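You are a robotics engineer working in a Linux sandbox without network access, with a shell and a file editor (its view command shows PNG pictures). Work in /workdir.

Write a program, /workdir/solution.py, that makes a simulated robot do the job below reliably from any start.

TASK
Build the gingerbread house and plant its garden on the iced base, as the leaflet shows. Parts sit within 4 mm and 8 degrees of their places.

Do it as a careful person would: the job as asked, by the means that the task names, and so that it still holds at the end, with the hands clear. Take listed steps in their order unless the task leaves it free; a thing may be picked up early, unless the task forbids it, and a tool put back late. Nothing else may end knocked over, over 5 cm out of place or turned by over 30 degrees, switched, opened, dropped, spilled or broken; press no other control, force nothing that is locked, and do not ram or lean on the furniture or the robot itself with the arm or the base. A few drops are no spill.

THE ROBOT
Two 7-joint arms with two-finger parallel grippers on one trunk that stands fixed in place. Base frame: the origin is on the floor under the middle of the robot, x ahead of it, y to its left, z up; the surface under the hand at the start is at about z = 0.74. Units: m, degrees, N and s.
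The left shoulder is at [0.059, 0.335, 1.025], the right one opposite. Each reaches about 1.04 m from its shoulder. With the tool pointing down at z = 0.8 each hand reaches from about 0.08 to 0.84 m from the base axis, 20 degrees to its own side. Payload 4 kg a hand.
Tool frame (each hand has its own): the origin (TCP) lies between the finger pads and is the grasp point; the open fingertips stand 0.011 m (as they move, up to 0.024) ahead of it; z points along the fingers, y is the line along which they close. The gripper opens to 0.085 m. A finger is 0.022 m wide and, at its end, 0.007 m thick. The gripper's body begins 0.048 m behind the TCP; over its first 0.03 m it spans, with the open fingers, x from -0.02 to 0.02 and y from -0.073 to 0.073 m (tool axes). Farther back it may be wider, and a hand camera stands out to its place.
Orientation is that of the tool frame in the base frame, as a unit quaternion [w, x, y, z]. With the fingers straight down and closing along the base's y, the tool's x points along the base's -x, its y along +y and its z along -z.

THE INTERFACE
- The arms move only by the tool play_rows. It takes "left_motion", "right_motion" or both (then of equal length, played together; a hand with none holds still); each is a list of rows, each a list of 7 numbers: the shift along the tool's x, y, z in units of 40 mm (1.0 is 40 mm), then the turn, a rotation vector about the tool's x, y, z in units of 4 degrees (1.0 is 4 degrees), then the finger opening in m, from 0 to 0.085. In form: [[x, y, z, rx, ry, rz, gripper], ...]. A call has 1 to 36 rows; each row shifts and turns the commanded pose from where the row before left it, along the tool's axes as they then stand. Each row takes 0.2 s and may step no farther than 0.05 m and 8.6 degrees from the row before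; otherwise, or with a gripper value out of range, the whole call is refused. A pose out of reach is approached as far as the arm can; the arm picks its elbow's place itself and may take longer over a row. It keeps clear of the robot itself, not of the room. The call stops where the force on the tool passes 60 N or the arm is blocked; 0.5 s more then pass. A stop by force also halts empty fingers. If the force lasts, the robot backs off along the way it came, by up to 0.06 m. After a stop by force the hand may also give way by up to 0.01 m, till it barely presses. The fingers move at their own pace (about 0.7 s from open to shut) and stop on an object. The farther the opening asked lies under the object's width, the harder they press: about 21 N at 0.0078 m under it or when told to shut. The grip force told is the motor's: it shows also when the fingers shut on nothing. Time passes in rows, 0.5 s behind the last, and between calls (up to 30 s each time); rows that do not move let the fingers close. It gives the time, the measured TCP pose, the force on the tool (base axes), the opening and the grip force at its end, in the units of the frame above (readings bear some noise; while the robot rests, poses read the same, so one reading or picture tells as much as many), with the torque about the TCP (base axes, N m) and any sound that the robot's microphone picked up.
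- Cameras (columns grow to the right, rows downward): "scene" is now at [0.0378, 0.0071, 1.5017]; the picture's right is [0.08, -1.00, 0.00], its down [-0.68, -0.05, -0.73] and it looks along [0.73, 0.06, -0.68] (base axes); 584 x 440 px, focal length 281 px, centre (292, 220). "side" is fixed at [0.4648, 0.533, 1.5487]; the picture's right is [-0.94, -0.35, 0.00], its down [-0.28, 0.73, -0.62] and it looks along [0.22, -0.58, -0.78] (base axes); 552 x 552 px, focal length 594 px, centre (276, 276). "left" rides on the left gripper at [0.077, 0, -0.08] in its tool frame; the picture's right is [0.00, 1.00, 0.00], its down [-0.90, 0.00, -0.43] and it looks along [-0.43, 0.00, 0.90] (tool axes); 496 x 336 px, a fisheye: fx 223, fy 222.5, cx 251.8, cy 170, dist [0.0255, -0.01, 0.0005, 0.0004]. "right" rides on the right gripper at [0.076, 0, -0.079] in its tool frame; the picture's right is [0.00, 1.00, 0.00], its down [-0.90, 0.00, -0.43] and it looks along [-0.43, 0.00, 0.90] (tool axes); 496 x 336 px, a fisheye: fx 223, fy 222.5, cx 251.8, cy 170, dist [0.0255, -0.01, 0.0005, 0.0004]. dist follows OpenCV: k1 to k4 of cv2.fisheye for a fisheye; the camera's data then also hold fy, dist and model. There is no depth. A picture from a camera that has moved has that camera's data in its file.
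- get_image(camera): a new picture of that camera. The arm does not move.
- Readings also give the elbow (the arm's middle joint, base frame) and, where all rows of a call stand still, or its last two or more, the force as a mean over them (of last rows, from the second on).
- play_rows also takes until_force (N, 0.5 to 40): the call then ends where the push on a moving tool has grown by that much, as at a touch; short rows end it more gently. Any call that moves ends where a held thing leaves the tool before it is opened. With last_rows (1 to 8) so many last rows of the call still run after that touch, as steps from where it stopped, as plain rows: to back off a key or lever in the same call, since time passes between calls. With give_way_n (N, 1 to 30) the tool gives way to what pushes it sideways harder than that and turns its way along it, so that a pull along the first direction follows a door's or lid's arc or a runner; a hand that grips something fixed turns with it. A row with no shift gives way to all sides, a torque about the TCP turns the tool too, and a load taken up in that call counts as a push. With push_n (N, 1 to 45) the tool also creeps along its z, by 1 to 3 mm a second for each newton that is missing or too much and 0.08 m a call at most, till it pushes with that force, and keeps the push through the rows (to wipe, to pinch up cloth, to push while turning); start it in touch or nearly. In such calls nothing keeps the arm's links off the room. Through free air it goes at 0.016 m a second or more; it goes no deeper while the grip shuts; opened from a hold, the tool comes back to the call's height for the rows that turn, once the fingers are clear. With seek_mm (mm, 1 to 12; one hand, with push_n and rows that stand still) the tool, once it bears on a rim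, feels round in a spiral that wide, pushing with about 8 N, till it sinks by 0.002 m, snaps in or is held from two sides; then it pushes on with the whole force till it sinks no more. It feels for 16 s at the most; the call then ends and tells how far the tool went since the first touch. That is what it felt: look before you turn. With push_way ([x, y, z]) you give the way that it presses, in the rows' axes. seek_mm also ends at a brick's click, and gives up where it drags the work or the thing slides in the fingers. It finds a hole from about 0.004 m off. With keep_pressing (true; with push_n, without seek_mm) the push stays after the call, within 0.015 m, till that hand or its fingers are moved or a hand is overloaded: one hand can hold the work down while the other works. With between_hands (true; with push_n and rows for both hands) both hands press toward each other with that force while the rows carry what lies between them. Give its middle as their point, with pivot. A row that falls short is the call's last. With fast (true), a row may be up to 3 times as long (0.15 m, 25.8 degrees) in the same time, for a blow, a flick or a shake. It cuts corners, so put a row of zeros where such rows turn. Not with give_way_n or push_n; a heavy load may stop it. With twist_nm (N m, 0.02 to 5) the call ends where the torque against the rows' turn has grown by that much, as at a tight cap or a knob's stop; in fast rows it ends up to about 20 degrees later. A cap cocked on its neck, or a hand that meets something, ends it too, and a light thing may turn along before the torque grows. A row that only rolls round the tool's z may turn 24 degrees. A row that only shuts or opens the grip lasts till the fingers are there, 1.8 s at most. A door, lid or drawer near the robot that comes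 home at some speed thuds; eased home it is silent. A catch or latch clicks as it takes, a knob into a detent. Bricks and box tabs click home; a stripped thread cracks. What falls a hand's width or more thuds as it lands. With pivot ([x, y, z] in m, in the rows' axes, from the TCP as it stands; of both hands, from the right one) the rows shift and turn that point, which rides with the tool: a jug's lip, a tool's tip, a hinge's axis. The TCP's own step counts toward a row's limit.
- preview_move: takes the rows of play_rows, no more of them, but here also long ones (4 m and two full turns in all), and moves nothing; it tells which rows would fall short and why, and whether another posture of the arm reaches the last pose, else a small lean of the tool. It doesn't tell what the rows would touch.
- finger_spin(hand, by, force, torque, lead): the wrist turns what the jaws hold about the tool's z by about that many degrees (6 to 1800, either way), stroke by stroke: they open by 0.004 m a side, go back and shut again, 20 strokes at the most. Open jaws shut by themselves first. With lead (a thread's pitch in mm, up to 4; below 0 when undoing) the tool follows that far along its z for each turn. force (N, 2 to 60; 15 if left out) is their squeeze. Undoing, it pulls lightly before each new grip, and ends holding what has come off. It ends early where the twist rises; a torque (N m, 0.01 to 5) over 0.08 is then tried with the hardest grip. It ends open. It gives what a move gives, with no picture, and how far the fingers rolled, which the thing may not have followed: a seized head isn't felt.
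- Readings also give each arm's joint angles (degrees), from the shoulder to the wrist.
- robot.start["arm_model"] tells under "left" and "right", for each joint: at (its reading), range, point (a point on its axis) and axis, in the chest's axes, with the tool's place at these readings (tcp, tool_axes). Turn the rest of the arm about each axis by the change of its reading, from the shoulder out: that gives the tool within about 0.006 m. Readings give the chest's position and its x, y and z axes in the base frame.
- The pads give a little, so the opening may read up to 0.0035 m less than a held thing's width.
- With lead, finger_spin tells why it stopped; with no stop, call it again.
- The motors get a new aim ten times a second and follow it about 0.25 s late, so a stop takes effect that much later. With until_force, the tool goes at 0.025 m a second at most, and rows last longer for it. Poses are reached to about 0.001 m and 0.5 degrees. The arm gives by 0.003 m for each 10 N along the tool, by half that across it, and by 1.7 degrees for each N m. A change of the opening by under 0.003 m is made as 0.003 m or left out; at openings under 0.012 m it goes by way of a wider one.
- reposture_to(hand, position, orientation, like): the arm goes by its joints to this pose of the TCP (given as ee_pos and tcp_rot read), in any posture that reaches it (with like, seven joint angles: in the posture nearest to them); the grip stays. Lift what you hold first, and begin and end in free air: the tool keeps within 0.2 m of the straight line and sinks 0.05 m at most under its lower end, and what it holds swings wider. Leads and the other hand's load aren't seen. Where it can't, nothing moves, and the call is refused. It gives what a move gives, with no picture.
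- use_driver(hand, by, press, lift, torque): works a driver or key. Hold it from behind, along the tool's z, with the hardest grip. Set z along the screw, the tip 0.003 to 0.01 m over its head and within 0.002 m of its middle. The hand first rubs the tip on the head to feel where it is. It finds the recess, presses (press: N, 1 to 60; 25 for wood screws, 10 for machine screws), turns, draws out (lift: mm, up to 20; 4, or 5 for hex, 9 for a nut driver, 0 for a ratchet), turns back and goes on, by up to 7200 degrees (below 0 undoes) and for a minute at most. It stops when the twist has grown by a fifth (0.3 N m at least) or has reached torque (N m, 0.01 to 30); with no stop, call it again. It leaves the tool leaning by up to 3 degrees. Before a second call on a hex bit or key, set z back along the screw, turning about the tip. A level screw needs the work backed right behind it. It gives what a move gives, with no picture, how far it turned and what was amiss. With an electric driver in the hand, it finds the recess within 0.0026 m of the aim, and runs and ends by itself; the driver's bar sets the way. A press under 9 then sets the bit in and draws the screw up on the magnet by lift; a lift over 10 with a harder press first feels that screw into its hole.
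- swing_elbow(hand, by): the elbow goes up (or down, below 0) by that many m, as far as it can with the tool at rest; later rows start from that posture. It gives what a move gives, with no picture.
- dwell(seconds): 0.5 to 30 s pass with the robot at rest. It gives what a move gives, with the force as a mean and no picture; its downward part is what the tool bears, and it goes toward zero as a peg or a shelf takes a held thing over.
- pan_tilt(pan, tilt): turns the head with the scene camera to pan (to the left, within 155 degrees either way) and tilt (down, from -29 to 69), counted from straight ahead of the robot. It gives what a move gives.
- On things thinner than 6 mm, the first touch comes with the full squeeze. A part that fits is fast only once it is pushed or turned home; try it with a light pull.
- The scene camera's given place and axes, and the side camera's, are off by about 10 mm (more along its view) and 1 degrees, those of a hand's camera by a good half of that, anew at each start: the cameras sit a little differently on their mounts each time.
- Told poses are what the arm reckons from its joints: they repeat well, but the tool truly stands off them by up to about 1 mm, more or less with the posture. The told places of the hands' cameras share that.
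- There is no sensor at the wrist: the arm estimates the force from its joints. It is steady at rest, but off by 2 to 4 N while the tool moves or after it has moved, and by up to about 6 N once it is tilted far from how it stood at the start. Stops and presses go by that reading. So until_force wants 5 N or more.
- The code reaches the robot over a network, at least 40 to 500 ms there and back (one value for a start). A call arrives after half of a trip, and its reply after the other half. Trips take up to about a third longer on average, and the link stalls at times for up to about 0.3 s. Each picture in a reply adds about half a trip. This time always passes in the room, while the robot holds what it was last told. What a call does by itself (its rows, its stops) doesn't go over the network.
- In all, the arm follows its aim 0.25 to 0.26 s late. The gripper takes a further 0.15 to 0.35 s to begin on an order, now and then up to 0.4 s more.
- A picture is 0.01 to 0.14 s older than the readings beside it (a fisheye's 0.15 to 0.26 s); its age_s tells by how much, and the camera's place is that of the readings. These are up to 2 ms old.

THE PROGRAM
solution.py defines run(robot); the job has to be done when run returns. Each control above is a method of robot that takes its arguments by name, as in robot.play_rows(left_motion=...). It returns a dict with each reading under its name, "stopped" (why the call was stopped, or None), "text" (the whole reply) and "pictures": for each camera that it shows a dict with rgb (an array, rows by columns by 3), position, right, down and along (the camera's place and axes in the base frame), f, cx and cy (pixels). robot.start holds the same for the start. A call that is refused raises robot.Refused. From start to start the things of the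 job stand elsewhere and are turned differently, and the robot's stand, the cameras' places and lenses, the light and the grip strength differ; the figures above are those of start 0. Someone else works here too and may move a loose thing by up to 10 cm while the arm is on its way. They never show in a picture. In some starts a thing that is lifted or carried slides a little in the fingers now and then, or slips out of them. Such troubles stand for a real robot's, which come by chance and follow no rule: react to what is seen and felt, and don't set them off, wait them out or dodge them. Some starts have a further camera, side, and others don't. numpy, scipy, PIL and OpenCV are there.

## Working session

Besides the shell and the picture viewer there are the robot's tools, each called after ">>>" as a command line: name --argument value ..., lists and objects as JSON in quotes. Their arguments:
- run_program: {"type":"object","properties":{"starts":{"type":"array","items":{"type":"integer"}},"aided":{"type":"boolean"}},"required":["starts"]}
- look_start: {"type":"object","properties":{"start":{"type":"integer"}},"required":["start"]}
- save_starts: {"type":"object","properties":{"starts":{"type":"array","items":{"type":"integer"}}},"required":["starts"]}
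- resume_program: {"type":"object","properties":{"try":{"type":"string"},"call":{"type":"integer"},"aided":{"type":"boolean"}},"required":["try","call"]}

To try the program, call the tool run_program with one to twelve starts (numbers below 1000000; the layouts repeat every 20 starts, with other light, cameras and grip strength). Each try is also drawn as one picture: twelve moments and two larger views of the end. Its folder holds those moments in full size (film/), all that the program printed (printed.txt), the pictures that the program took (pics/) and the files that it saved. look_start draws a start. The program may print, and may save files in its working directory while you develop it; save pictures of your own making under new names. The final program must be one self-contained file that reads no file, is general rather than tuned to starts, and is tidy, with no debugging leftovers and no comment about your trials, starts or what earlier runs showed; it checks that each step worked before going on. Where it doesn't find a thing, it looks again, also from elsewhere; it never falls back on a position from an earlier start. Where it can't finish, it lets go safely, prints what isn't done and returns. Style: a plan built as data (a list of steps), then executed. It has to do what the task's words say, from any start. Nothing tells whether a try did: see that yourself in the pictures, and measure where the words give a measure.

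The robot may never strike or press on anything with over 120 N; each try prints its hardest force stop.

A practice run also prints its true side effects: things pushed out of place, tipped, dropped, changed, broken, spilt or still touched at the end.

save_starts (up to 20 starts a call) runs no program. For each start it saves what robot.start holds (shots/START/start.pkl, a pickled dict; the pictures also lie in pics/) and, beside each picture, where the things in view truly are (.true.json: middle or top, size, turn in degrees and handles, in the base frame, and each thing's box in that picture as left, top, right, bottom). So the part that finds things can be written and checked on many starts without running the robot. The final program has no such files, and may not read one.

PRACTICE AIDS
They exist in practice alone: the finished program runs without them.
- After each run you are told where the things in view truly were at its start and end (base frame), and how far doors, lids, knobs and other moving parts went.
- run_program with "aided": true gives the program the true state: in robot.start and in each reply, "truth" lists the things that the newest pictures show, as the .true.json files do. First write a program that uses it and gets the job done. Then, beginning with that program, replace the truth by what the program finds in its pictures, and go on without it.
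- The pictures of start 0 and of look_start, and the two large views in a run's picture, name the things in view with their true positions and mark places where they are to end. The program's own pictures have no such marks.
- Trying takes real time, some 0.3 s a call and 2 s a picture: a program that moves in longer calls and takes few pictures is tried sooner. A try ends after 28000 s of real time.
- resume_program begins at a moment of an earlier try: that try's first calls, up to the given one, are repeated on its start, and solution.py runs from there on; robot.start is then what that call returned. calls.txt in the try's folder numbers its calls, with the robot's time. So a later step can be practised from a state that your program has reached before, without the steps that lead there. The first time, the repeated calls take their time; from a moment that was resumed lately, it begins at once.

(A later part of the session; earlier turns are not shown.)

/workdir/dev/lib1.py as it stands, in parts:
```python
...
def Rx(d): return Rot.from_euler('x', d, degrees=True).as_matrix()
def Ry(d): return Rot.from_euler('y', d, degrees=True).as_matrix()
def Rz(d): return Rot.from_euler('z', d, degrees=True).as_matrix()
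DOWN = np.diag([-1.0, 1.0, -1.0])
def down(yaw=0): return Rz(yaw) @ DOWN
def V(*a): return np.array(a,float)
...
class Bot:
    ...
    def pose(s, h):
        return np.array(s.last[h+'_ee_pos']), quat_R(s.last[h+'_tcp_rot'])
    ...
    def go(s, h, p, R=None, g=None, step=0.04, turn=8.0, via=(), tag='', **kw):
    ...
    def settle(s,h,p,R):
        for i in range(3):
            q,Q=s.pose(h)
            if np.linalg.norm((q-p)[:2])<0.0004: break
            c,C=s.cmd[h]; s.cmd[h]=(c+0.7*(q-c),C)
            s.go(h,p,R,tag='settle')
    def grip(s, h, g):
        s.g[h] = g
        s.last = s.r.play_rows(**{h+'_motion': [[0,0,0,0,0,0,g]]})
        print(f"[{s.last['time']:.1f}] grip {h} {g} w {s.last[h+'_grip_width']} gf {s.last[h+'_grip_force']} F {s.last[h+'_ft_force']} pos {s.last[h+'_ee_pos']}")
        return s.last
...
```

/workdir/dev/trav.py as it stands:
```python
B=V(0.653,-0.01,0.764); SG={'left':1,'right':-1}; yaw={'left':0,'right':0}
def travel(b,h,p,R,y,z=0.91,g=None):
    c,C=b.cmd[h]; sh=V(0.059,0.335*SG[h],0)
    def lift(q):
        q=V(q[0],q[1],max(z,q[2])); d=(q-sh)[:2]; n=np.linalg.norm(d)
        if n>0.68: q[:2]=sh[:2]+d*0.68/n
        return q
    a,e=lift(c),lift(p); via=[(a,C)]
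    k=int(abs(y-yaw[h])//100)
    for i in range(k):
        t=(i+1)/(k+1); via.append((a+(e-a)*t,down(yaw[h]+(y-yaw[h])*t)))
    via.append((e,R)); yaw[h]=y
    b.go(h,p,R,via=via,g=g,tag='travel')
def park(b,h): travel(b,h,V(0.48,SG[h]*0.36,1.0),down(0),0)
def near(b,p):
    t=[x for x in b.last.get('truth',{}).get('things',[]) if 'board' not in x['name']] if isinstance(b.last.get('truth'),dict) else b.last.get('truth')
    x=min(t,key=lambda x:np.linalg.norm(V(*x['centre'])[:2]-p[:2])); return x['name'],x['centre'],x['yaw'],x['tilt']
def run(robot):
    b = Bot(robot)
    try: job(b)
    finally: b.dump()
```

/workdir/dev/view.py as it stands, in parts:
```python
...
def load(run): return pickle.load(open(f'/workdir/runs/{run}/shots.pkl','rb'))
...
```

```bash
cd /workdir; for i in 0 1 2 3 4 5; do echo == $i; grep -E "grip (left|right) 0.00[0-9] " runs/008_start$i/printed.txt | cut -c1-110; grep MOVED runs/008_start$i/printed.txt | cut -c1-120|head -20; done; sed -n 150,260p runs/008_start5/printed.txt | grep -E "HELD|insert|grip|MOVED" | cut -c1-200
```

```text
== 0
[13.9] grip left 0.003 w 0.0065 gf 20.6 F [-1.6, -0.7, 0.5] pos [0.7229, 0.2347, 0.7928]
[38.0] grip right 0.003 w 0.006 gf 6.8 F [-0.4, 2.3, 0.0] pos [0.7229, -0.2553, 0.7927]
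[61.6] grip right 0.003 w 0.006 gf 19.7 F [-0.3, -1.6, -0.7] pos [0.7889, -0.2547, 0.816]
[93.1] grip left 0.003 w 0.006 gf 7.5 F [-0.6, -0.9, 1.0] pos [0.7893, 0.2353, 0.8153]
[173.7] grip right 0.009 w 0.012 gf 7.8 F [0.4, -0.9, -1.7] pos [0.7949, -0.0203, 0.7846]
   MOVED gingerbread wall [-10.304, -8.096, -59.975] -90.0 1 by 9
   MOVED gingerbread leaflet [0.976, -0.131, 0.873] -96.0 0 by 9
   MOVED iced base [0.653, -0.01, 0.759] -90.0 0 by 9
== 1
[13.9] grip left 0.003 w 0.006 gf 26.5 F [1.7, 0.1, 0.8] pos [0.7228, 0.2352, 0.793]
[39.0] grip right 0.003 w 0.0065 gf 26.0 F [1.0, -2.9, 1.4] pos [0.7232, -0.2553, 0.7929]
[63.0] grip right 0.003 w 0.006 gf 10.0 F [0.1, -1.1, 1.5] pos [0.7888, -0.2552, 0.8168]
[93.0] grip left 0.003 w 0.0027 gf 21.5 F [1.0, 1.0, 1.2] pos [0.7892, 0.235, 0.816]
[171.6] grip right 0.009 w 0.012 gf 6.9 F [-2.0, -3.6, 2.5] pos [0.7951, -0.0203, 0.7853]
   MOVED gingerbread wall [-10.304, -8.096, -59.975] -90.0 1 by 9
   MOVED gingerbread wall [-13.303, -8.095, -59.975] -90.0 1 by 2.999
   MOVED gingerbread leaflet [0.999, -0.08, 0.873] -76.0 0 by 9
   MOVED iced base [0.653, -0.01, 0.759] -90.0 0 by 9
   MOVED gingerbread gable [-11.306, -8.095, -59.956] -90.0 3 by 9
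   MOVED gingerbread gable [0.665, -0.012, 0.789] -83.0 61 by 0.0339
   MOVED gingerbread roof [0.591, 0.054, 0.795] 39.0 22 by 0.002
   MOVED gingerbread roof [0.593, 0.055, 0.795] 41.0 22 by 0.0022
   MOVED gingerbread gable [0.672, -0.003, 0.783] -76.0 88 by 0.0129
   MOVED gingerbread roof [0.593, 0.079, 0.781] 30.0 10 by 0.0278
   MOVED gingerbread roof [0.598, 0.082, 0.788] 31.0 25 by 0.0088
   MOVED gingerbread roof [0.654, -0.028, 0.802] -74.0 8 by 0.0022
   MOVED peppermint stick [0.653, 0.035, 0.794] -42.0 80 by 0.0046
   MOVED gingerbread roof [0.591, 0.08, 0.781] 33.0 10 by 0.0101
   MOVED peppermint stick [0.651, 0.035, 0.792] -71.0 81 by 0.0028
== 2
[15.0] grip left 0.003 w 0.0069 gf 25.4 F [0.8, -1.3, 1.3] pos [0.7229, 0.2358, 0.7935]
[41.3] grip right 0.003 w 0.0064 gf 25.2 F [-1.6, -0.5, -0.7] pos [0.7229, -0.2555, 0.7929]
[68.0] grip right 0.003 w 0.006 gf 10.1 F [-0.7, -0.3, -1.1] pos [0.7884, -0.2555, 0.8162]
[97.5] grip left 0.003 w 0.006 gf 9.6 F [0.2, -0.7, 0.6] pos [0.7886, 0.2352, 0.8168]
[177.8] grip right 0.009 w 0.012 gf 10.6 F [-1.2, -1.2, -2.6] pos [0.7956, -0.0193, 0.7848]
   MOVED gingerbread wall [-10.303, -8.096, -59.975] -90.0 0 by 9
   MOVED gingerbread wall [-13.303, -8.095, -59.975] -90.0 0 by 3.0
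   MOVED gingerbread leaflet [0.943, 0.006, 0.873] -91.0 0 by 9
   MOVED iced base [0.653, -0.01, 0.759] -90.0 0 by 9
   MOVED gingerbread leaflet [0.943, 0.006, 0.873] -91.0 0 by 9
   MOVED iced base [0.653, -0.01, 0.759] -90.0 0 by 9
== 3
[11.1] grip left 0.003 w 0.0059 gf 9.1 F [1.2, 0.4, 0.4] pos [0.7232, 0.2354, 0.7931]
[35.6] grip right 0.003 w 0.0059 gf 9.2 F [0.1, -0.1, 1.5] pos [0.7226, -0.2551, 0.7926]
[61.5] grip right 0.003 w 0.0059 gf 9.3 F [0.8, 0.8, 0.2] pos [0.7897, -0.2545, 0.8164]
[90.6] grip left 0.003 w 0.0059 gf 9.3 F [0.8, -0.7, 0.0] pos [0.7892, 0.2343, 0.8158]
[167.3] grip right 0.009 w 0.012 gf 9.3 F [-0.5, 0.9, 0.8] pos [0.7953, -0.0197, 0.7848]
   MOVED gingerbread leaflet [0.98, -0.056, 0.873] -101.0 0 by 9
   MOVED iced base [0.653, -0.01, 0.759] -90.0 0 by 9
== 4
[12.4] grip left 0.003 w 0.0071 gf 33.4 F [0.6, 0.2, 0.8] pos [0.7226, 0.235, 0.7924]
[39.3] grip right 0.003 w 0.0068 gf 33.4 F [0.2, 0.9, -0.4] pos [0.723, -0.2545, 0.7929]
[63.6] grip right 0.003 w 0.0061 gf 13.1 F [0.6, 0.0, -1.4] pos [0.7888, -0.2548, 0.8159]
[95.6] grip left 0.003 w 0.0027 gf 27.9 F [0.0, -0.8, 0.3] pos [0.7888, 0.2348, 0.8159]
[181.9] grip right 0.009 w 0.0119 gf 14.4 F [0.6, -1.2, -0.2] pos [0.7947, -0.0199, 0.7844]
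   MOVED gingerbread wall [-10.304, -8.096, -59.975] -90.0 1 by 9
   MOVED gingerbread wall [-13.303, -8.095, -59.975] -90.0 0 by 2.999
   MOVED gingerbread gable [-11.306, -8.095, -59.956] -90.0 4 by 9
   MOVED gingerbread gable [0.74, -0.011, 0.768] -90.0 100 by 0.0617
   MOVED gingerbread roof [0.665, 0.011, 0.795] 107.0 8 by 0.0032
   MOVED gingerbread roof [0.652, -0.043, 0.795] -90.0 9 by 0.0022
   MOVED gingerbread roof [0.666, 0.011, 0.792] 106.0 5 by 0.0032
   MOVED gingerbread roof [0.653, -0.043, 0.792] -91.0 7 by 0.0032
   MOVED gingerbread roof [0.664, 0.009, 0.792] 107.0 17 by 0.0028
   MOVED gingerbread roof [0.648, -0.043, 0.793] -95.0 7 by 0.0051
   MOVED peppermint stick [0.649, -0.015, 0.792] -98.0 27 by 0.0024
== 5
[14.0] grip left 0.003 w 0.0064 gf 34.9 F [1.2, -1.9, 1.8] pos [0.7226, 0.2344, 0.7937]
[36.6] grip right 0.003 w 0.0064 gf 35.4 F [-0.6, -0.5, 0.8] pos [0.7231, -0.2545, 0.793]
[63.5] grip right 0.003 w 0.0029 gf 29.9 F [2.1, 1.2, 1.7] pos [0.7893, -0.2558, 0.8161]
[92.0] grip left 0.003 w 0.006 gf 34.6 F [0.3, -1.7, 2.4] pos [0.7885, 0.2353, 0.8162]
[171.2] grip right 0.009 w 0.012 gf 13.8 F [0.8, 0.5, 0.1] pos [0.7949, -0.0204, 0.785]
   MOVED gingerbread wall [-10.303, -8.096, -59.975] -90.0 1 by 9
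   MOVED gingerbread wall [-13.303, -8.095, -59.975] -90.0 1 by 3.0
   MOVED gingerbread gable [-14.306, -8.094, -59.956] -90.0 3 by 9
   MOVED gingerbread leaflet [0.98, 0.042, 0.873] -89.0 0 by 9
   MOVED iced base [0.653, -0.01, 0.759] -90.0 0 by 9
   MOVED gingerbread gable [0.567, -0.011, 0.769] -90.0 100 by 0.0603
   MOVED peppermint stick [0.652, -0.004, 0.789] -82.0 31 by 0.0022
   MOVED orange lollipop [0.424, 0.026, 0.538] 165.0 173 by 0.3037
   MOVED orange lollipop [0.178, 0.368, 0.008] -100.0 83 by 0.677
   MOVED orange lollipop [0.474, -0.024, 0.008] -63.0 83 by 0.3982
   HELD tree left in [-1.0, 1.0, 10.0] -90.0 0 w 0.022 gf 13.9
[214.6] grip left 0.034 w 0.0341 gf 0.1 F [0.7, -1.8, 3.3] pos [0.713, 0.0866, 0.7886]
   HELD tree left left [-0.0, 1.0, 54.0] -90.0 0 w 0.0341 gf 0.1
   HELD tree right before [0.0, -0.0, 10.0] -90.0 0 w 0.036 gf 0.0
[238.8] grip right 0.0185 w 0.022 gf 12.4 F [0.6, 1.6, 1.8] pos [0.5678, -0.2498, 0.7905]
   HELD tree right gripped [0.0, -0.0, 9.0] -90.0 0 w 0.022 gf 12.4
   HELD tree right lifted [1.0, -1.0, 10.0] -90.0 0 w 0.022 gf 13.5
   HELD tree right over [1.0, -0.0, 10.0] -90.0 0 w 0.022 gf 12.6
[249.7] insert right [ 0.713  -0.107   0.7895] err [0.4 0.1 0.8] rot [ 0.1 -0.1 -0. ] F [1.0, 0.7, 2.1] w 0.022 gf 12.4 stop None 
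   HELD tree right in [0.0, 0.0, 10.0] -90.0 0 w 0.022 gf 12.4
[250.9] grip right 0.034 w 0.0341 gf 0.0 F [0.9, 2.1, 0.8] pos [0.7133, -0.1068, 0.789]
   HELD tree right left [-1.0, 0.0, 54.0] -90.0 0 w 0.0341 gf 0.1
   HELD tree right before [0.0, 0.0, 10.0] -90.0 0 w 0.0368 gf 0.0
[258.6] grip right 0.0185 w 0.022 gf 12.3 F [2.0, -1.1, 1.8] pos [0.5681, 0.1551, 0.7901]
   HELD tree right gripped [0.0, 0.0, 10.0] -90.0 0 w 0.022 gf 12.3
   HELD tree right lifted [-0.0, 0.0, 10.0] -90.0 0 w 0.022 gf 12.9
   HELD tree right over [-0.0, -0.0, 9.0] -90.0 0 w 0.022 gf 13.2
[270.1] insert right [ 0.653  -0.107   0.7895] err [0.3 0.  0.6] rot [ 0.  0. -0.] F [1.8, 1.3, 1.8] w 0.022 gf 13.1 stop None 
   HELD tree right in [0.0, 0.0, 10.0] -90.0 0 w 0.022 gf 13.1
[271.3] grip right 0.034 w 0.0341 gf 0.1 F [1.9, 1.3, 1.8] pos [0.6534, -0.1071, 0.7901]
   HELD tree right left [0.0, -1.0, 55.0] -90.0 0 w 0.0341 gf 0.0
   HELD lolli left before [6.0, 0.0, 32.0] -90.0 0 w 0.0368 gf 0.1
[291.3] grip left 0.016 w 0.0192 gf 12.8 F [2.4, -1.3, 1.5] pos [0.5685, 0.2006, 0.8125]
   HELD lolli left gripped [6.0, -1.0, 31.0] -90.0 1 w 0.0192 gf 12.8
   HELD lolli left lifted [6.0, -1.0, 30.0] -90.0 1 w 0.0192 gf 13.0
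   MOVED peppermint stick [0.652, -0.004, 0.789] -82.0 31 by 0.0022
   HELD lolli left over [6.0, 0.0, 31.0] -171.0 2 w 0.0189 gf 13.4
[298.6] insert left [0.5719 0.02   0.8106] err [ 0.5 -0.3 22.5] rot [ 0.1  0.1 -0.1] F [0.5, -1.2, 3.0] w 0.0189 gf 13.2 stop stopped in row 4 (left hand): the force on the tool changed by as much as 
   HELD lolli left in [6.0, -1.0, 30.0] -171.0 3 w 0.0189 gf 13.2
[300.1] grip left 0.034 w 0.0341 gf 0.0 F [0.6, -2.6, 2.1] pos [0.5718, 0.0208, 0.8329]
   HELD lolli left left [29.0, -331.0, 94.0] -90.0 0 w 0.0341 gf 0.0
   MOVED orange lollipop [0.424, 0.026, 0.538] 165.0 173 by 0.3037
   HELD lolli right before [5.0, -0.0, 32.0] -90.0 0 w 0.0368 gf 0.1
   MOVED orange lollipop [0.178, 0.368, 0.008] -100.0 83 by 0.677
[312.3] grip right 0.016 w 0.0192 gf 12.2 F [-1.1, -1.2, 0.4] pos [0.5682, -0.307, 0.8121]
   HELD lolli right gripped [5.0, -0.0, 32.0] -90.0 0 w 0.0192 gf 12.2
   HELD lolli right lifted [5.0, -0.0, 31.0] -90.0 0 w 0.0192 gf 12.3
   HELD lolli right over [5.0, -0.0, 31.0] 8.0 1 w 0.0189 gf 13.0
[322.3] insert right [ 0.5719 -0.04    0.8106] err [ 0.5  1.1 21.8] rot [ 0.  -0.7 -0.3] F [-0.4, -1.2, 2.0] w 0.0189 gf 13.1 stop stopped in row 5 (right hand): the force on the tool changed by as mu
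   HELD lolli right in [5.0, -0.0, 30.0] 8.0 2 w 0.0189 gf 13.1
[323.7] grip right 0.034 w 0.0341 gf 0.1 F [-0.4, -0.3, 0.4] pos [0.5733, -0.0392, 0.8316]
   HELD lolli right left [255.0, -61.0, 425.0] -75.0 144 w 0.0341 gf 0.1
   HELD toad left before [-0.0, 0.0, 23.0] -90.0 0 w 0.0372 gf 0.0
   MOVED orange lollipop [0.474, -0.024, 0.008] -63.0 83 by 0.3982
[341.2] grip left 0.017 w 0.0204 gf 12.6 F [1.5, -2.5, 1.0] pos [0.5677, 0.2992, 0.7936]
   HELD toad left gripped [-0.0, 0.0, 23.0] -90.0 0 w 0.0204 gf 12.6
   HELD toad left lifted [-1.0, 0.0, 23.0] -90.0 0 w 0.0204 gf 12.5
   HELD toad left over [-0.0, 0.0, 23.0] -90.0 0 w 0.0204 gf 12.6
[351.3] insert left [0.633  0.0865 0.793 ] err [-0.2  0.3  0.5] rot [-0.1 -0.4 -0.2] F [0.7, -0.1, 4.4] w 0.0204 gf 13.0 stop None 
   HELD toad left in [-1.0, 1.0, 23.0] -90.0 0 w 0.0204 gf 13.0
[352.6] grip left 0.034 w 0.0345 gf 0.0 F [0.6, -0.1, 4.3] pos [0.6328, 0.0868, 0.7935]
   HELD toad left left [-1.0, 0.0, 67.0] -90.0 0 w 0.0345 gf 0.1
   HELD toad right before [0.0, 1.0, 23.0] -90.0 0 w 0.0372 gf 0.2
[377.9] grip right 0.017 w 0.0204 gf 13.1 F [1.4, 1.8, 1.0] pos [0.569, -0.1902, 0.7941]
   HELD toad right gripped [-0.0, -0.0, 23.0] -90.0 0 w 0.0204 gf 13.1
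   HELD toad right lifted [0.0, 0.0, 23.0] -90.0 0 w 0.0216 gf 0.1
```

```bash
cd /workdir; cat runs/007_start0/printed.txt | grep -E "grip" | cut -c1-130 | head -80; cat dev/e6.py; cat runs/008_start5/calls.txt | head -20
```

```text
[7.7] grip left 0.007 w 0.008 gf 0.0 F [0.6, -1.3, 1.1] pos [0.723, 0.2351, 0.7932]
[10.2] grip left 0.02 w 0.02 gf 0.0 F [0.7, -1.3, 1.1] pos [0.723, 0.2351, 0.7932]
[11.6] grip left 0.006 w 0.006 gf 0.6 F [0.6, -1.4, 1.1] pos [0.723, 0.2351, 0.7932]
[14.1] grip left 0.02 w 0.02 gf 0.0 F [0.6, -1.3, 1.1] pos [0.723, 0.2351, 0.7932]
[15.4] grip left 0.0055 w 0.006 gf 0.1 F [0.7, -1.3, 1.1] pos [0.723, 0.2351, 0.7932]
[18.1] grip left 0.02 w 0.02 gf 0.1 F [0.6, -1.3, 1.1] pos [0.723, 0.2351, 0.7932]
[19.4] grip left 0.005 w 0.006 gf 3.5 F [0.6, -1.3, 1.2] pos [0.723, 0.2351, 0.7932]
[21.9] grip left 0.02 w 0.02 gf 0.1 F [0.6, -1.3, 1.0] pos [0.723, 0.2351, 0.7932]
[23.2] grip left 0.004 w 0.006 gf 4.4 F [0.5, -1.3, 1.2] pos [0.723, 0.2351, 0.7932]
[25.7] grip left 0.02 w 0.02 gf 0.0 F [0.6, -1.3, 1.1] pos [0.723, 0.2351, 0.7932]
[27.1] grip left 0.003 w 0.006 gf 8.1 F [0.6, -1.4, 1.1] pos [0.723, 0.2351, 0.7932]
[29.6] grip left 0.02 w 0.02 gf 0.1 F [0.6, -1.4, 1.1] pos [0.723, 0.2351, 0.7933]
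[30.9] grip left 0.001 w 0.0055 gf 19.3 F [0.6, -1.3, 1.1] pos [0.723, 0.2351, 0.7931]
[33.4] grip left 0.02 w 0.02 gf 0.1 F [0.6, -1.3, 1.1] pos [0.7231, 0.2352, 0.7932]
[44.9] grip left 0.018500000000000003 w 0.0187 gf 0.0 F [0.7, -1.5, 1.2] pos [0.6484, 0.2358, 0.7793]
[47.4] grip left 0.0315 w 0.032 gf 0.1 F [0.7, -1.5, 1.3] pos [0.6484, 0.2358, 0.7793]
[48.7] grip left 0.0175 w 0.018 gf 0.1 F [0.7, -1.8, 1.3] pos [0.6484, 0.2357, 0.7793]
[51.3] grip left 0.0315 w 0.032 gf 0.1 F [0.8, -1.5, 1.3] pos [0.6484, 0.2357, 0.7794]
[52.8] grip left 0.017 w 0.0175 gf 0.7 F [0.8, -1.5, 1.3] pos [0.6484, 0.2357, 0.7794]
[55.5] grip left 0.0315 w 0.0315 gf 0.0 F [0.7, -1.5, 1.3] pos [0.6484, 0.2357, 0.7794]
[56.8] grip left 0.0165 w 0.0175 gf 1.7 F [0.7, -1.4, 1.3] pos [0.6484, 0.2357, 0.7794]
[59.2] grip left 0.0315 w 0.0315 gf 0.0 F [0.7, -1.5, 1.3] pos [0.6484, 0.2357, 0.7794]
[60.7] grip left 0.015500000000000002 w 0.0175 gf 3.5 F [0.7, -1.4, 1.2] pos [0.6484, 0.2357, 0.7794]
[63.2] grip left 0.0315 w 0.0312 gf 0.0 F [0.7, -1.4, 1.3] pos [0.6484, 0.2357, 0.7794]
[64.5] grip left 0.014500000000000002 w 0.0175 gf 6.1 F [0.8, -1.3, 1.3] pos [0.6484, 0.2357, 0.7794]
[67.0] grip left 0.0315 w 0.032 gf 0.1 F [0.8, -1.4, 1.2] pos [0.6484, 0.2357, 0.7794]
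[68.2] grip left 0.0125 w 0.0175 gf 9.6 F [0.9, -1.3, 1.4] pos [0.6484, 0.2357, 0.7794]
[70.7] grip left 0.0315 w 0.0315 gf 0.1 F [0.8, -1.4, 1.2] pos [0.6484, 0.2357, 0.7794]
[82.5] grip left 0.023 w 0.0227 gf 0.1 F [-0.8, -1.4, 0.2] pos [0.5684, 0.2995, 0.7938]
[85.0] grip left 0.036 w 0.0355 gf 0.0 F [-0.8, -1.4, 0.3] pos [0.5684, 0.2995, 0.7938]
[86.5] grip left 0.022 w 0.0215 gf 0.4 F [-0.8, -1.4, 0.3] pos [0.5684, 0.2995, 0.7938]
[89.0] grip left 0.036 w 0.0355 gf 0.1 F [-0.7, -1.4, 0.3] pos [0.5684, 0.2995, 0.7938]
[90.3] grip left 0.0215 w 0.0215 gf 0.0 F [-0.7, -1.4, 0.3] pos [0.5684, 0.2995, 0.7938]
[92.8] grip left 0.036 w 0.036 gf 0.1 F [-0.8, -1.5, 0.3] pos [0.5684, 0.2995, 0.7938]
[94.3] grip left 0.020999999999999998 w 0.0215 gf 1.0 F [-0.8, -1.4, 0.3] pos [0.5684, 0.2995, 0.7938]
[96.8] grip left 0.036 w 0.0365 gf 0.0 F [-0.9, -1.4, 0.2] pos [0.5684, 0.2995, 0.7938]
[98.1] grip left 0.019999999999999997 w 0.0208 gf 7.7 F [-0.8, -1.4, 0.2] pos [0.5684, 0.2995, 0.7939]
[100.6] grip left 0.036 w 0.0365 gf 0.1 F [-0.9, -1.4, 0.3] pos [0.5684, 0.2995, 0.794]
[101.9] grip left 0.019 w 0.0205 gf 1.4 F [-0.8, -1.4, 0.2] pos [0.5684, 0.2995, 0.794]
[104.4] grip left 0.036 w 0.036 gf 0.1 F [-0.9, -1.4, 0.2] pos [0.5684, 0.2995, 0.794]
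[105.9] grip left 0.016999999999999998 w 0.02 gf 5.4 F [-0.9, -1.4, 0.2] pos [0.5684, 0.2995, 0.794]
[108.5] grip left 0.036 w 0.0365 gf 0.0 F [-0.8, -1.4, 0.2] pos [0.5684, 0.2995, 0.794]
[118.1] grip left 0.023 w 0.0232 gf 0.1 F [0.3, -0.9, 0.6] pos [0.5675, 0.2515, 0.7898]
[120.5] grip left 0.036 w 0.0365 gf 0.0 F [0.3, -0.9, 0.6] pos [0.5675, 0.2515, 0.7898]
[121.8] grip left 0.022 w 0.022 gf 0.1 F [0.7, -1.5, 2.2] pos [0.5681, 0.2517, 0.7901]
[124.1] grip left 0.036 w 0.0365 gf 0.1 F [0.7, -1.4, 2.2] pos [0.5682, 0.2517, 0.7901]
[125.4] grip left 0.0215 w 0.022 gf 1.4 F [0.7, -1.4, 2.1] pos [0.5682, 0.2517, 0.7901]
[127.9] grip left 0.036 w 0.0355 gf 0.2 F [0.7, -1.5, 2.2] pos [0.5682, 0.2517, 0.7901]
[129.4] grip left 0.020999999999999998 w 0.022 gf 1.5 F [0.7, -1.6, 2.1] pos [0.5682, 0.2517, 0.7901]
[131.8] grip left 0.036 w 0.0355 gf 0.0 F [0.6, -1.4, 2.1] pos [0.5682, 0.2517, 0.7901]
[133.1] grip left 0.019999999999999997 w 0.022 gf 3.9 F [0.6, -1.4, 2.1] pos [0.5682, 0.2517, 0.7901]
[135.6] grip left 0.036 w 0.0365 gf 0.1 F [0.7, -1.4, 2.1] pos [0.5682, 0.2517, 0.7901]
[136.9] grip left 0.019 w 0.022 gf 5.6 F [0.7, -1.5, 2.1] pos [0.5682, 0.2517, 0.7901]
[139.4] grip left 0.036 w 0.0365 gf 0.0 F [0.7, -1.4, 2.1] pos [0.5682, 0.2517, 0.7901]
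[141.2] grip left 0.016999999999999998 w 0.022 gf 9.6 F [0.6, -1.4, 2.1] pos [0.5682, 0.2517, 0.7901]
[143.8] grip left 0.036 w 0.036 gf 0.0 F [0.7, -1.4, 2.1] pos [0.5682, 0.2517, 0.7901]
[151.3] grip left 0.021 w 0.0213 gf 0.1 F [0.2, -1.5, 0.5] pos [0.5679, 0.2031, 0.8121]
[153.8] grip left 0.034 w 0.034 gf 0.0 F [0.2, -1.5, 0.5] pos [0.5679, 0.2031, 0.8121]
[155.1] grip left 0.02 w 0.02 gf 0.1 F [0.2, -1.5, 0.5] pos [0.5679, 0.2031, 0.8121]
[157.6] grip left 0.034 w 0.034 gf 0.0 F [0.2, -1.5, 0.5] pos [0.5679, 0.2031, 0.8121]
[158.9] grip left 0.0195 w 0.02 gf 1.1 F [0.2, -1.5, 0.5] pos [0.5679, 0.2031, 0.8121]
[161.4] grip left 0.034 w 0.0335 gf 0.1 F [0.3, -1.5, 0.6] pos [0.5679, 0.2031, 0.8121]
[162.7] grip left 0.019 w 0.02 gf 1.2 F [0.3, -1.5, 0.6] pos [0.5679, 0.2031, 0.8121]
[165.2] grip left 0.034 w 0.0335 gf 0.1 F [0.3, -1.5, 0.5] pos [0.5679, 0.2031, 0.8121]
[166.5] grip left 0.018000000000000002 w 0.0195 gf 3.0 F [0.2, -1.5, 0.5] pos [0.5679, 0.2031, 0.8121]
[169.0] grip left 0.034 w 0.0345 gf 0.1 F [0.3, -1.6, 0.5] pos [0.5679, 0.2031, 0.8121]
[170.3] grip left 0.017 w 0.0195 gf 4.0 F [0.3, -1.5, 0.5] pos [0.5679, 0.2031, 0.8121]
[172.8] grip left 0.034 w 0.034 gf 0.0 F [0.3, -1.5, 0.5] pos [0.5679, 0.2031, 0.8121]
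[174.1] grip left 0.015 w 0.0192 gf 9.8 F [0.2, -1.6, 0.5] pos [0.5679, 0.2031, 0.8121]
[176.6] grip left 0.034 w 0.0345 gf 0.0 F [0.2, -1.6, 0.5] pos [0.5679, 0.2031, 0.8121]
[192.2] grip right 0.007 w 0.0067 gf 0.0 F [-0.7, -0.2, -3.3] pos [0.7229, -0.2552, 0.7928]
[194.7] grip right 0.02 w 0.02 gf 0.0 F [-0.8, -0.2, -3.3] pos [0.7229, -0.2552, 0.7929]
[196.1] grip right 0.006 w 0.006 gf 0.0 F [-0.7, -0.2, -3.3] pos [0.7229, -0.2552, 0.7929]
[198.7] grip right 0.02 w 0.02 gf 0.1 F [-0.7, -0.2, -3.2] pos [0.7229, -0.2552, 0.7929]
[200.0] grip right 0.0055 w 0.006 gf 0.1 F [-0.7, -0.1, -3.3] pos [0.7229, -0.2552, 0.7929]
[202.4] grip right 0.02 w 0.02 gf 0.1 F [-0.7, -0.1, -3.3] pos [0.7229, -0.2552, 0.7929]
[203.7] grip right 0.005 w 0.006 gf 2.9 F [-0.6, -0.2, -3.3] pos [0.7229, -0.2552, 0.7929]
[206.2] grip right 0.02 w 0.02 gf 0.1 F [-0.7, -0.2, -3.4] pos [0.7229, -0.2552, 0.7929]
[207.5] grip right 0.004 w 0.006 gf 3.6 F [-0.6, -0.2, -3.3] pos [0.7229, -0.2552, 0.7929]
[210.0] grip right 0.02 w 0.02 gf 0.0 F [-0.6, -0.1, -3.4] pos [0.7229, -0.2552, 0.793]
def job(b):
    def test(h,p,R,y,w,tag):
        op=w+0.014
        travel(b,h,p+Z*0.045-V(0.004,0,0)*(p[0]>0.78),R,y,g=op); b.shot(h,tag)
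        b.go(h,p,R,step=0.01,tag='down'); b.settle(h,p,R)
        for d in (-1,0,0.5,1,2,3,5):
            b.grip(h,w-d/1000); r=b.r.dwell(seconds=0.5); print('   RES',tag,h,'d',d,'w',b.last[h+'_grip_width'],r[h+'_grip_width'],'gf',b.last[h+'_grip_force'],r[h+'_grip_force'],near(b,p))
            b.grip(h,op)
        b.shot(h,tag)
        b.go(h,p+Z*0.045-V(0.004,0,0)*(p[0]>0.78),R)
    for h in ('left','right'):
        s=SG[h]; y=-0.01+s*0.245
        test(h,V(0.723,y,0.793),down(90*s),90*s,0.006,'wall')
        test(h,V(0.648,y,0.779),down(0),0,0.0175,'roof')
        test(h,V(0.568,0.299 if s>0 else -0.19,0.794),down(90*s),90*s,0.022,'toad')
        test(h,V(0.568,0.251 if s>0 else -0.25,0.7905),down(90*s),90*s,0.022,'tree')
        test(h,V(0.568,0.203 if s>0 else -0.31,0.812),down(90*s),90*s,0.020,'lolly')
        park(b,h)
1 1.8 s play_rows
2 4.2 s play_rows
3 8.4 s play_rows
4 10.0 s play_rows
5 10.9 s play_rows
6 11.7 s play_rows
7 12.5 s play_rows
8 14.0 s play_rows
9 15.7 s play_rows
10 20.1 s play_rows
11 22.5 s play_rows
12 24.0 s play_rows
13 25.2 s play_rows
14 28.4 s play_rows
15 32.9 s play_rows
16 34.5 s play_rows
17 36.6 s play_rows
18 38.2 s play_rows
19 42.6 s play_rows
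20 43.4 s play_rows
```

```bash
cd /workdir; python3 - <<'E'
import json,glob
d=json.load(open(glob.glob('shots/0/pics/*scene.true.json')[0] if glob.glob('shots/0/pics/*scene.true.json') else glob.glob('shots/0/**/*scene*.true.json',recursive=True)[0]))
print(type(d), d.keys() if isinstance(d,dict) else '')
t=d['things'] if isinstance(d,dict) else d
for x in t: print(x)
E
ls shots/0 shots/0/pics; head -c 1500 truth_all.txt
```

```text
<class 'dict'> dict_keys(['time_s', 'things'])
{'name': 'gingerbread wall', 'centre': [0.723, 0.235, 0.773], 'size': [0.11, 0.006, 0.05], 'yaw': -90.0, 'tilt': 0, 'foot_top_z': [0.748, 0.798], 'box': [231, 225, 263, 237]}
{'name': 'gingerbread gable', 'centre': [0.793, 0.235, 0.792], 'size': [0.133, 0.006, 0.088], 'yaw': -90.0, 'tilt': 0, 'foot_top_z': [0.748, 0.836], 'box': [234, 208, 267, 223]}
{'name': 'gingerbread roof', 'centre': [0.648, 0.235, 0.759], 'size': [0.065, 0.11, 0.023], 'yaw': 0.0, 'tilt': 0, 'foot_top_z': [0.748, 0.771], 'box': [226, 243, 261, 260]}
{'name': 'gingerbread wall', 'centre': [0.723, -0.255, 0.773], 'size': [0.11, 0.006, 0.05], 'yaw': -90.0, 'tilt': 0, 'foot_top_z': [0.748, 0.798], 'box': [369, 230, 402, 243]}
{'name': 'gingerbread gable', 'centre': [0.793, -0.255, 0.792], 'size': [0.133, 0.006, 0.088], 'yaw': -90.0, 'tilt': 0, 'foot_top_z': [0.748, 0.836], 'box': [366, 209, 398, 228]}
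{'name': 'gingerbread roof', 'centre': [0.648, -0.255, 0.759], 'size': [0.065, 0.11, 0.023], 'yaw': 0.0, 'tilt': 0, 'foot_top_z': [0.748, 0.771], 'box': [371, 249, 409, 267]}
{'name': 'peppermint stick', 'centre': [0.799, -0.01, 0.764], 'size': [0.012, 0.11, 0.012], 'yaw': 0.0, 'tilt': 9, 'foot_top_z': [0.757, 0.771], 'box': [301, 219, 331, 223]}
{'name': 'sugar tree', 'centre': [0.568, 0.155, 0.78], 'size': [0.022, 0.022, 0.059], 'yaw': -90.0, 'tilt': 0, 'foot_top_z': [0.751, 0.81], 'box': [259, 260, 266, 272]}
{'name': 'sugar tree', 'centre': [0.568, 0.251, 0.78], 'size': [0.022, 0.022, 0.059], 'yaw': -90.0, 'tilt': 0, 'foot_top_z': [0.751, 0.81], 'box': [229, 259, 237, 270]}
{'name': 'sugar tree', 'centre': [0.568, -0.25, 0.78], 'size': [0.022, 0.022, 0.059], 'yaw': -90.0, 'tilt': 0, 'foot_top_z': [0.751, 0.81], 'box': [390, 266, 398, 278]}
{'name': 'orange lollipop', 'centre': [0.568, 0.203, 0.78], 'size': [0.02, 0.02, 0.059], 'yaw': -90.0, 'tilt': 0, 'foot_top_z': [0.751, 0.81], 'box': [243, 258, 250, 270]}
{'name': 'orange lollipop', 'centre': [0.568, -0.31, 0.78], 'size': [0.02, 0.02, 0.059], 'yaw': -90.0, 'tilt': 0, 'foot_top_z': [0.751, 0.81], 'box': [411, 265, 420, 278]}
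{'name': 'red toadstool', 'centre': [0.568, 0.299, 0.771], 'size': [0.022, 0.022, 0.04], 'yaw': -90.0, 'tilt': 0, 'foot_top_z': [0.751, 0.791], 'box': [214, 260, 221, 269]}
{'name': 'red toadstool', 'centre': [0.568, -0.19, 0.771], 'size': [0.022, 0.022, 0.04], 'yaw': -90.0, 'tilt': 0, 'foot_top_z': [0.751, 0.791], 'box': [371, 267, 378, 276]}
{'name': 'iced base', 'centre': [0.653, -0.01, 0.759], 'size': [0.244, 0.194, 0.022], 'yaw': -90.0, 'tilt': 0, 'foot_top_z': [0.748, 0.77], 'box': [276, 229, 354, 279]}
{'name': 'green work board', 'centre': [0.683, -0.01, 0.752], 'size': [0.66, 0.28, 0.024], 'yaw': -90.0, 'tilt': 0, 'foot_top_z': [0.74, 0.764], 'box': [211, 218, 423, 288]}
shots/0:
pics
start.pkl

shots/0/pics:
000_left.json
000_left.png
000_left.true.json
000_right.json
000_right.png
000_right.true.json
000_scene.json
000_scene.png
000_scene.true.json
000_side.json
000_side.png
000_side.true.json
START 0 ['scene', 'right', 'left', 'side'] [0.4211, 0.1846, 1.0748] [0.4876, -0.2392, 1.0254] [4.4, 42.8]
    gingerbread gable [0.793, -0.255, 0.792] [0.133, 0.006, 0.088] -90.0 0 [0.748, 0.836] 
    gingerbread gable [0.793, 0.235, 0.792] [0.133, 0.006, 0.088] -90.0 0 [0.748, 0.836] 
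    gingerbread roof [0.648, -0.255, 0.759] [0.065, 0.11, 0.023] 0.0 0 [0.748, 0.771] 
    gingerbread roof [0.648, 0.235, 0.759] [0.065, 0.11, 0.023] 0.0 0 [0.748, 0.771] 
    gingerbread wall [0.723, -0.255, 0.773] [0.11, 0.006, 0.05] -90.0 0 [0.748, 0.798] 
    gingerbread wall [0.723, 0.235, 0.773] [0.11, 0.006, 0.05] -90.0 0 [0.748, 0.798] 
    green work board [0.683, -0.01, 0.752] [0.66, 0.28, 0.024] -90.0 0 [0.74, 0.764] 
    iced base [0.653, -0.01, 0.759] [0.244, 0.194, 0.022] -90.0 0 [0.748, 0.77] 
    orange lollipop [0.568, -0.31, 0.78] [0.02, 0.02, 0.059] -90.0 0 [0.751, 0.81] 
    orange lollipop [0.568, 0.203, 0.78] [0.02, 0.02, 0.059] -90.0 0 [0.751, 0.81] 
    peppermint stick [0.799, -0.01, 0.764] [0.012, 0.11, 0.012] 0.0 9 [0.757, 0.771] 
    red toadstool [0.568, -0.19, 0.771] [0.022, 0.022, 0.04] -90.0 0 [0.751, 0.791] 
    red toadstool [0.568, 0.299, 0.771] [0.022, 0.022, 0.04] -90.0 0 [0.751, 0.791] 
    sugar tree [0.568, -0.25, 0.78] [0.022, 0.022, 0.059] -90.0 0 [0.751, 0.81] 
    sugar tree [0.568, 0.155, 0.78] [0.022, 0.022, 0.059] -90.0 0 [0.751, 0.81] 
    sugar tree [0.568, 0.251, 0.78] [0.022, 0.022, 0.059] -90.0 0 [0.751, 0.81] 
START 1 ['scene', 'right', 'lef
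```

```bash
cd /workdir; cat > dev/lib2.py <<'E'
import builtins
LOG=open('log.txt','w')
def print(*a,**k):
    builtins.print(*a,file=LOG,flush=True)
E
cat > dev/e8.py <<'E'
def things(b):
    t=b.last.get('truth'); t=t['things'] if isinstance(t,dict) else t
    return [x for x in t if 'board' not in x['name'] and 'leaflet' not in x['name']]
def job(b):
    prev={'t':things(b)}
    def held(h,name,tag):
        p,R=b.pose(h)
        t=[x for x in things(b) if name in x['name']]
        if not t: print('   HELD',name,tag,'none'); return
        x=min(t,key=lambda x:np.linalg.norm(V(*x['centre'])-p))
        print('   HELD',name,h,tag,np.round(R.T@(V(*x['centre'])-p)*1000).tolist(),x['yaw'],x['tilt'],'w',b.last[h+'_grip_width'],'gf',b.last[h+'_grip_force'])
        cur=things(b)
        for y in cur:
            if y is x: continue
            d=min([np.linalg.norm(V(*y['centre'])-V(*o['centre'])) for o in prev['t'] if o['name']==y['name']]+[9])
            if 8>d>0.0015: print('   MOVED',y['name'],y['centre'],y['yaw'],y['tilt'],'by',round(d,4))
        prev['t']=cur
    def pick(h,p,R,y,op,close,up=0.03,tag=''):
        travel(b,h,p+Z*0.045-V(0.004,0,0)*(p[0]>0.78),R,y,g=op)
        b.go(h,p,R,step=0.01,tag='down'); b.settle(h,p,R); held(h,tag,'before')
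        b.grip(h,close); held(h,tag,'gripped')
        b.go(h,p+Z*up-V(0.002,0,0)*(p[0]>0.78),R,step=0.006,tag='lift'); held(h,tag,'lifted')
    def place(h,p,R,y,above,op,tag='',out=None):
        travel(b,h,p+Z*above,R,y,z=0.94); b.settle(h,p+Z*above,R); held(h,tag,'over')
        b.go(h,p-Z*0.001,R,step=0.0015,until_force=6,tag='insert'); held(h,tag,'in')
        b.grip(h,op); 
        c,C=b.cmd[h]; b.go(h,c+(Z if out is None else out)*0.045,C,step=0.015,tag='leave'); held(h,tag,'left')
    park(b,'left'); park(b,'right')
    for h in ('left','right'):
        s=SG[h]; y=-0.01+s*0.245
        pick(h,V(0.723,y,0.793),down(90*s),90*s,0.028,0.004,tag='wall')
        place(h,B+V(0,s*0.04,0.045),down(0),0,0.012,0.02,tag='wall'); park(b,h)
    for h,x in (('right',0.04),('left',-0.04)):
        s=SG[h]; y=-0.01+s*0.245; R=Rx(-12*s)@down(90*s)
        pick(h,V(0.793,y,0.748)+Ry(-3.5)@V(0,0,0.068),Ry(-3.5)@R,90*s,0.028,0.004,tag='gable')
        place(h,B+V(x,0,0.068),R,90*s,0.052,0.02,tag='gable'); park(b,h)
    for h in ('left','right'):
        s=SG[h]; y=-0.01+s*0.245
        pick(h,V(0.648,y,0.748+0.031),down(0),0,0.035,0.0145,tag='roof')
        T=Rx(-35*s)
        place(h,B+V(0,0,0.0885)+T@V(0,s*0.0335,0.031),T@down(90*s),90*s,0.02,0.032,tag='roof',out=T@Z); park(b,h)
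    h='right'; s=-1; R=Rx(25)@down(-90)
    off=-R[:,2]*0.0235   # from the stick's middle to the TCP
    pick(h,V(0.799,-0.01,0.764)+Ry(-10)@off,Ry(-10)@R,-90,0.026,0.0095,tag='stick')
    Q=Rz(-90)
    place(h,B+V(0,0,0.0967)+Q@off,Q@R,-180,0.02,0.026,tag='stick'); park(b,h)
    for h,y,hole,z,kind in (('left',0.251,(60,96.5),0.7905,'tree'),('right',-0.25,(60,-97),0.7905,'tree'),('right',0.155,(0,-97),0.7905,'tree'),
                   ('left',0.203,(-78,30),0.8,'lolli'),('right',-0.31,(-78,-30),0.8,'lolli'),('left',0.299,(-20,96.5),0.794,'toad'),('right',-0.19,(-70,-90),0.794,'toad')):
        s=SG[h]
        if kind=='lolli':
            L=DOWN.T@Ry(-15)@DOWN; R0=down(90*s)@L; R1=down(0)@L; y0,y1=90*s,0; k=0.012
        else: R0=R1=down(270*s); y0=y1=270*s; k=0
        pick(h,V(0.568,y,z)-k*R0[:,2],R0,y0,0.036,dict(tree=0.019,lolli=0.0165,toad=0.0175)[kind],tag=kind)
        place(h,V(B[0]+hole[0]/1000,B[1]+hole[1]/1000,z)-k*R1[:,2],R1,y1,0.02,0.034,tag=kind)
        if y!=-0.25: park(b,h)
E
cat dev/lib2.py dev/lib1.py dev/trav.py dev/e8.py > solution.py; python3 -c "import ast;ast.parse(open('solution.py').read())"; rm -f log.txt
```

```text
(no output)
```

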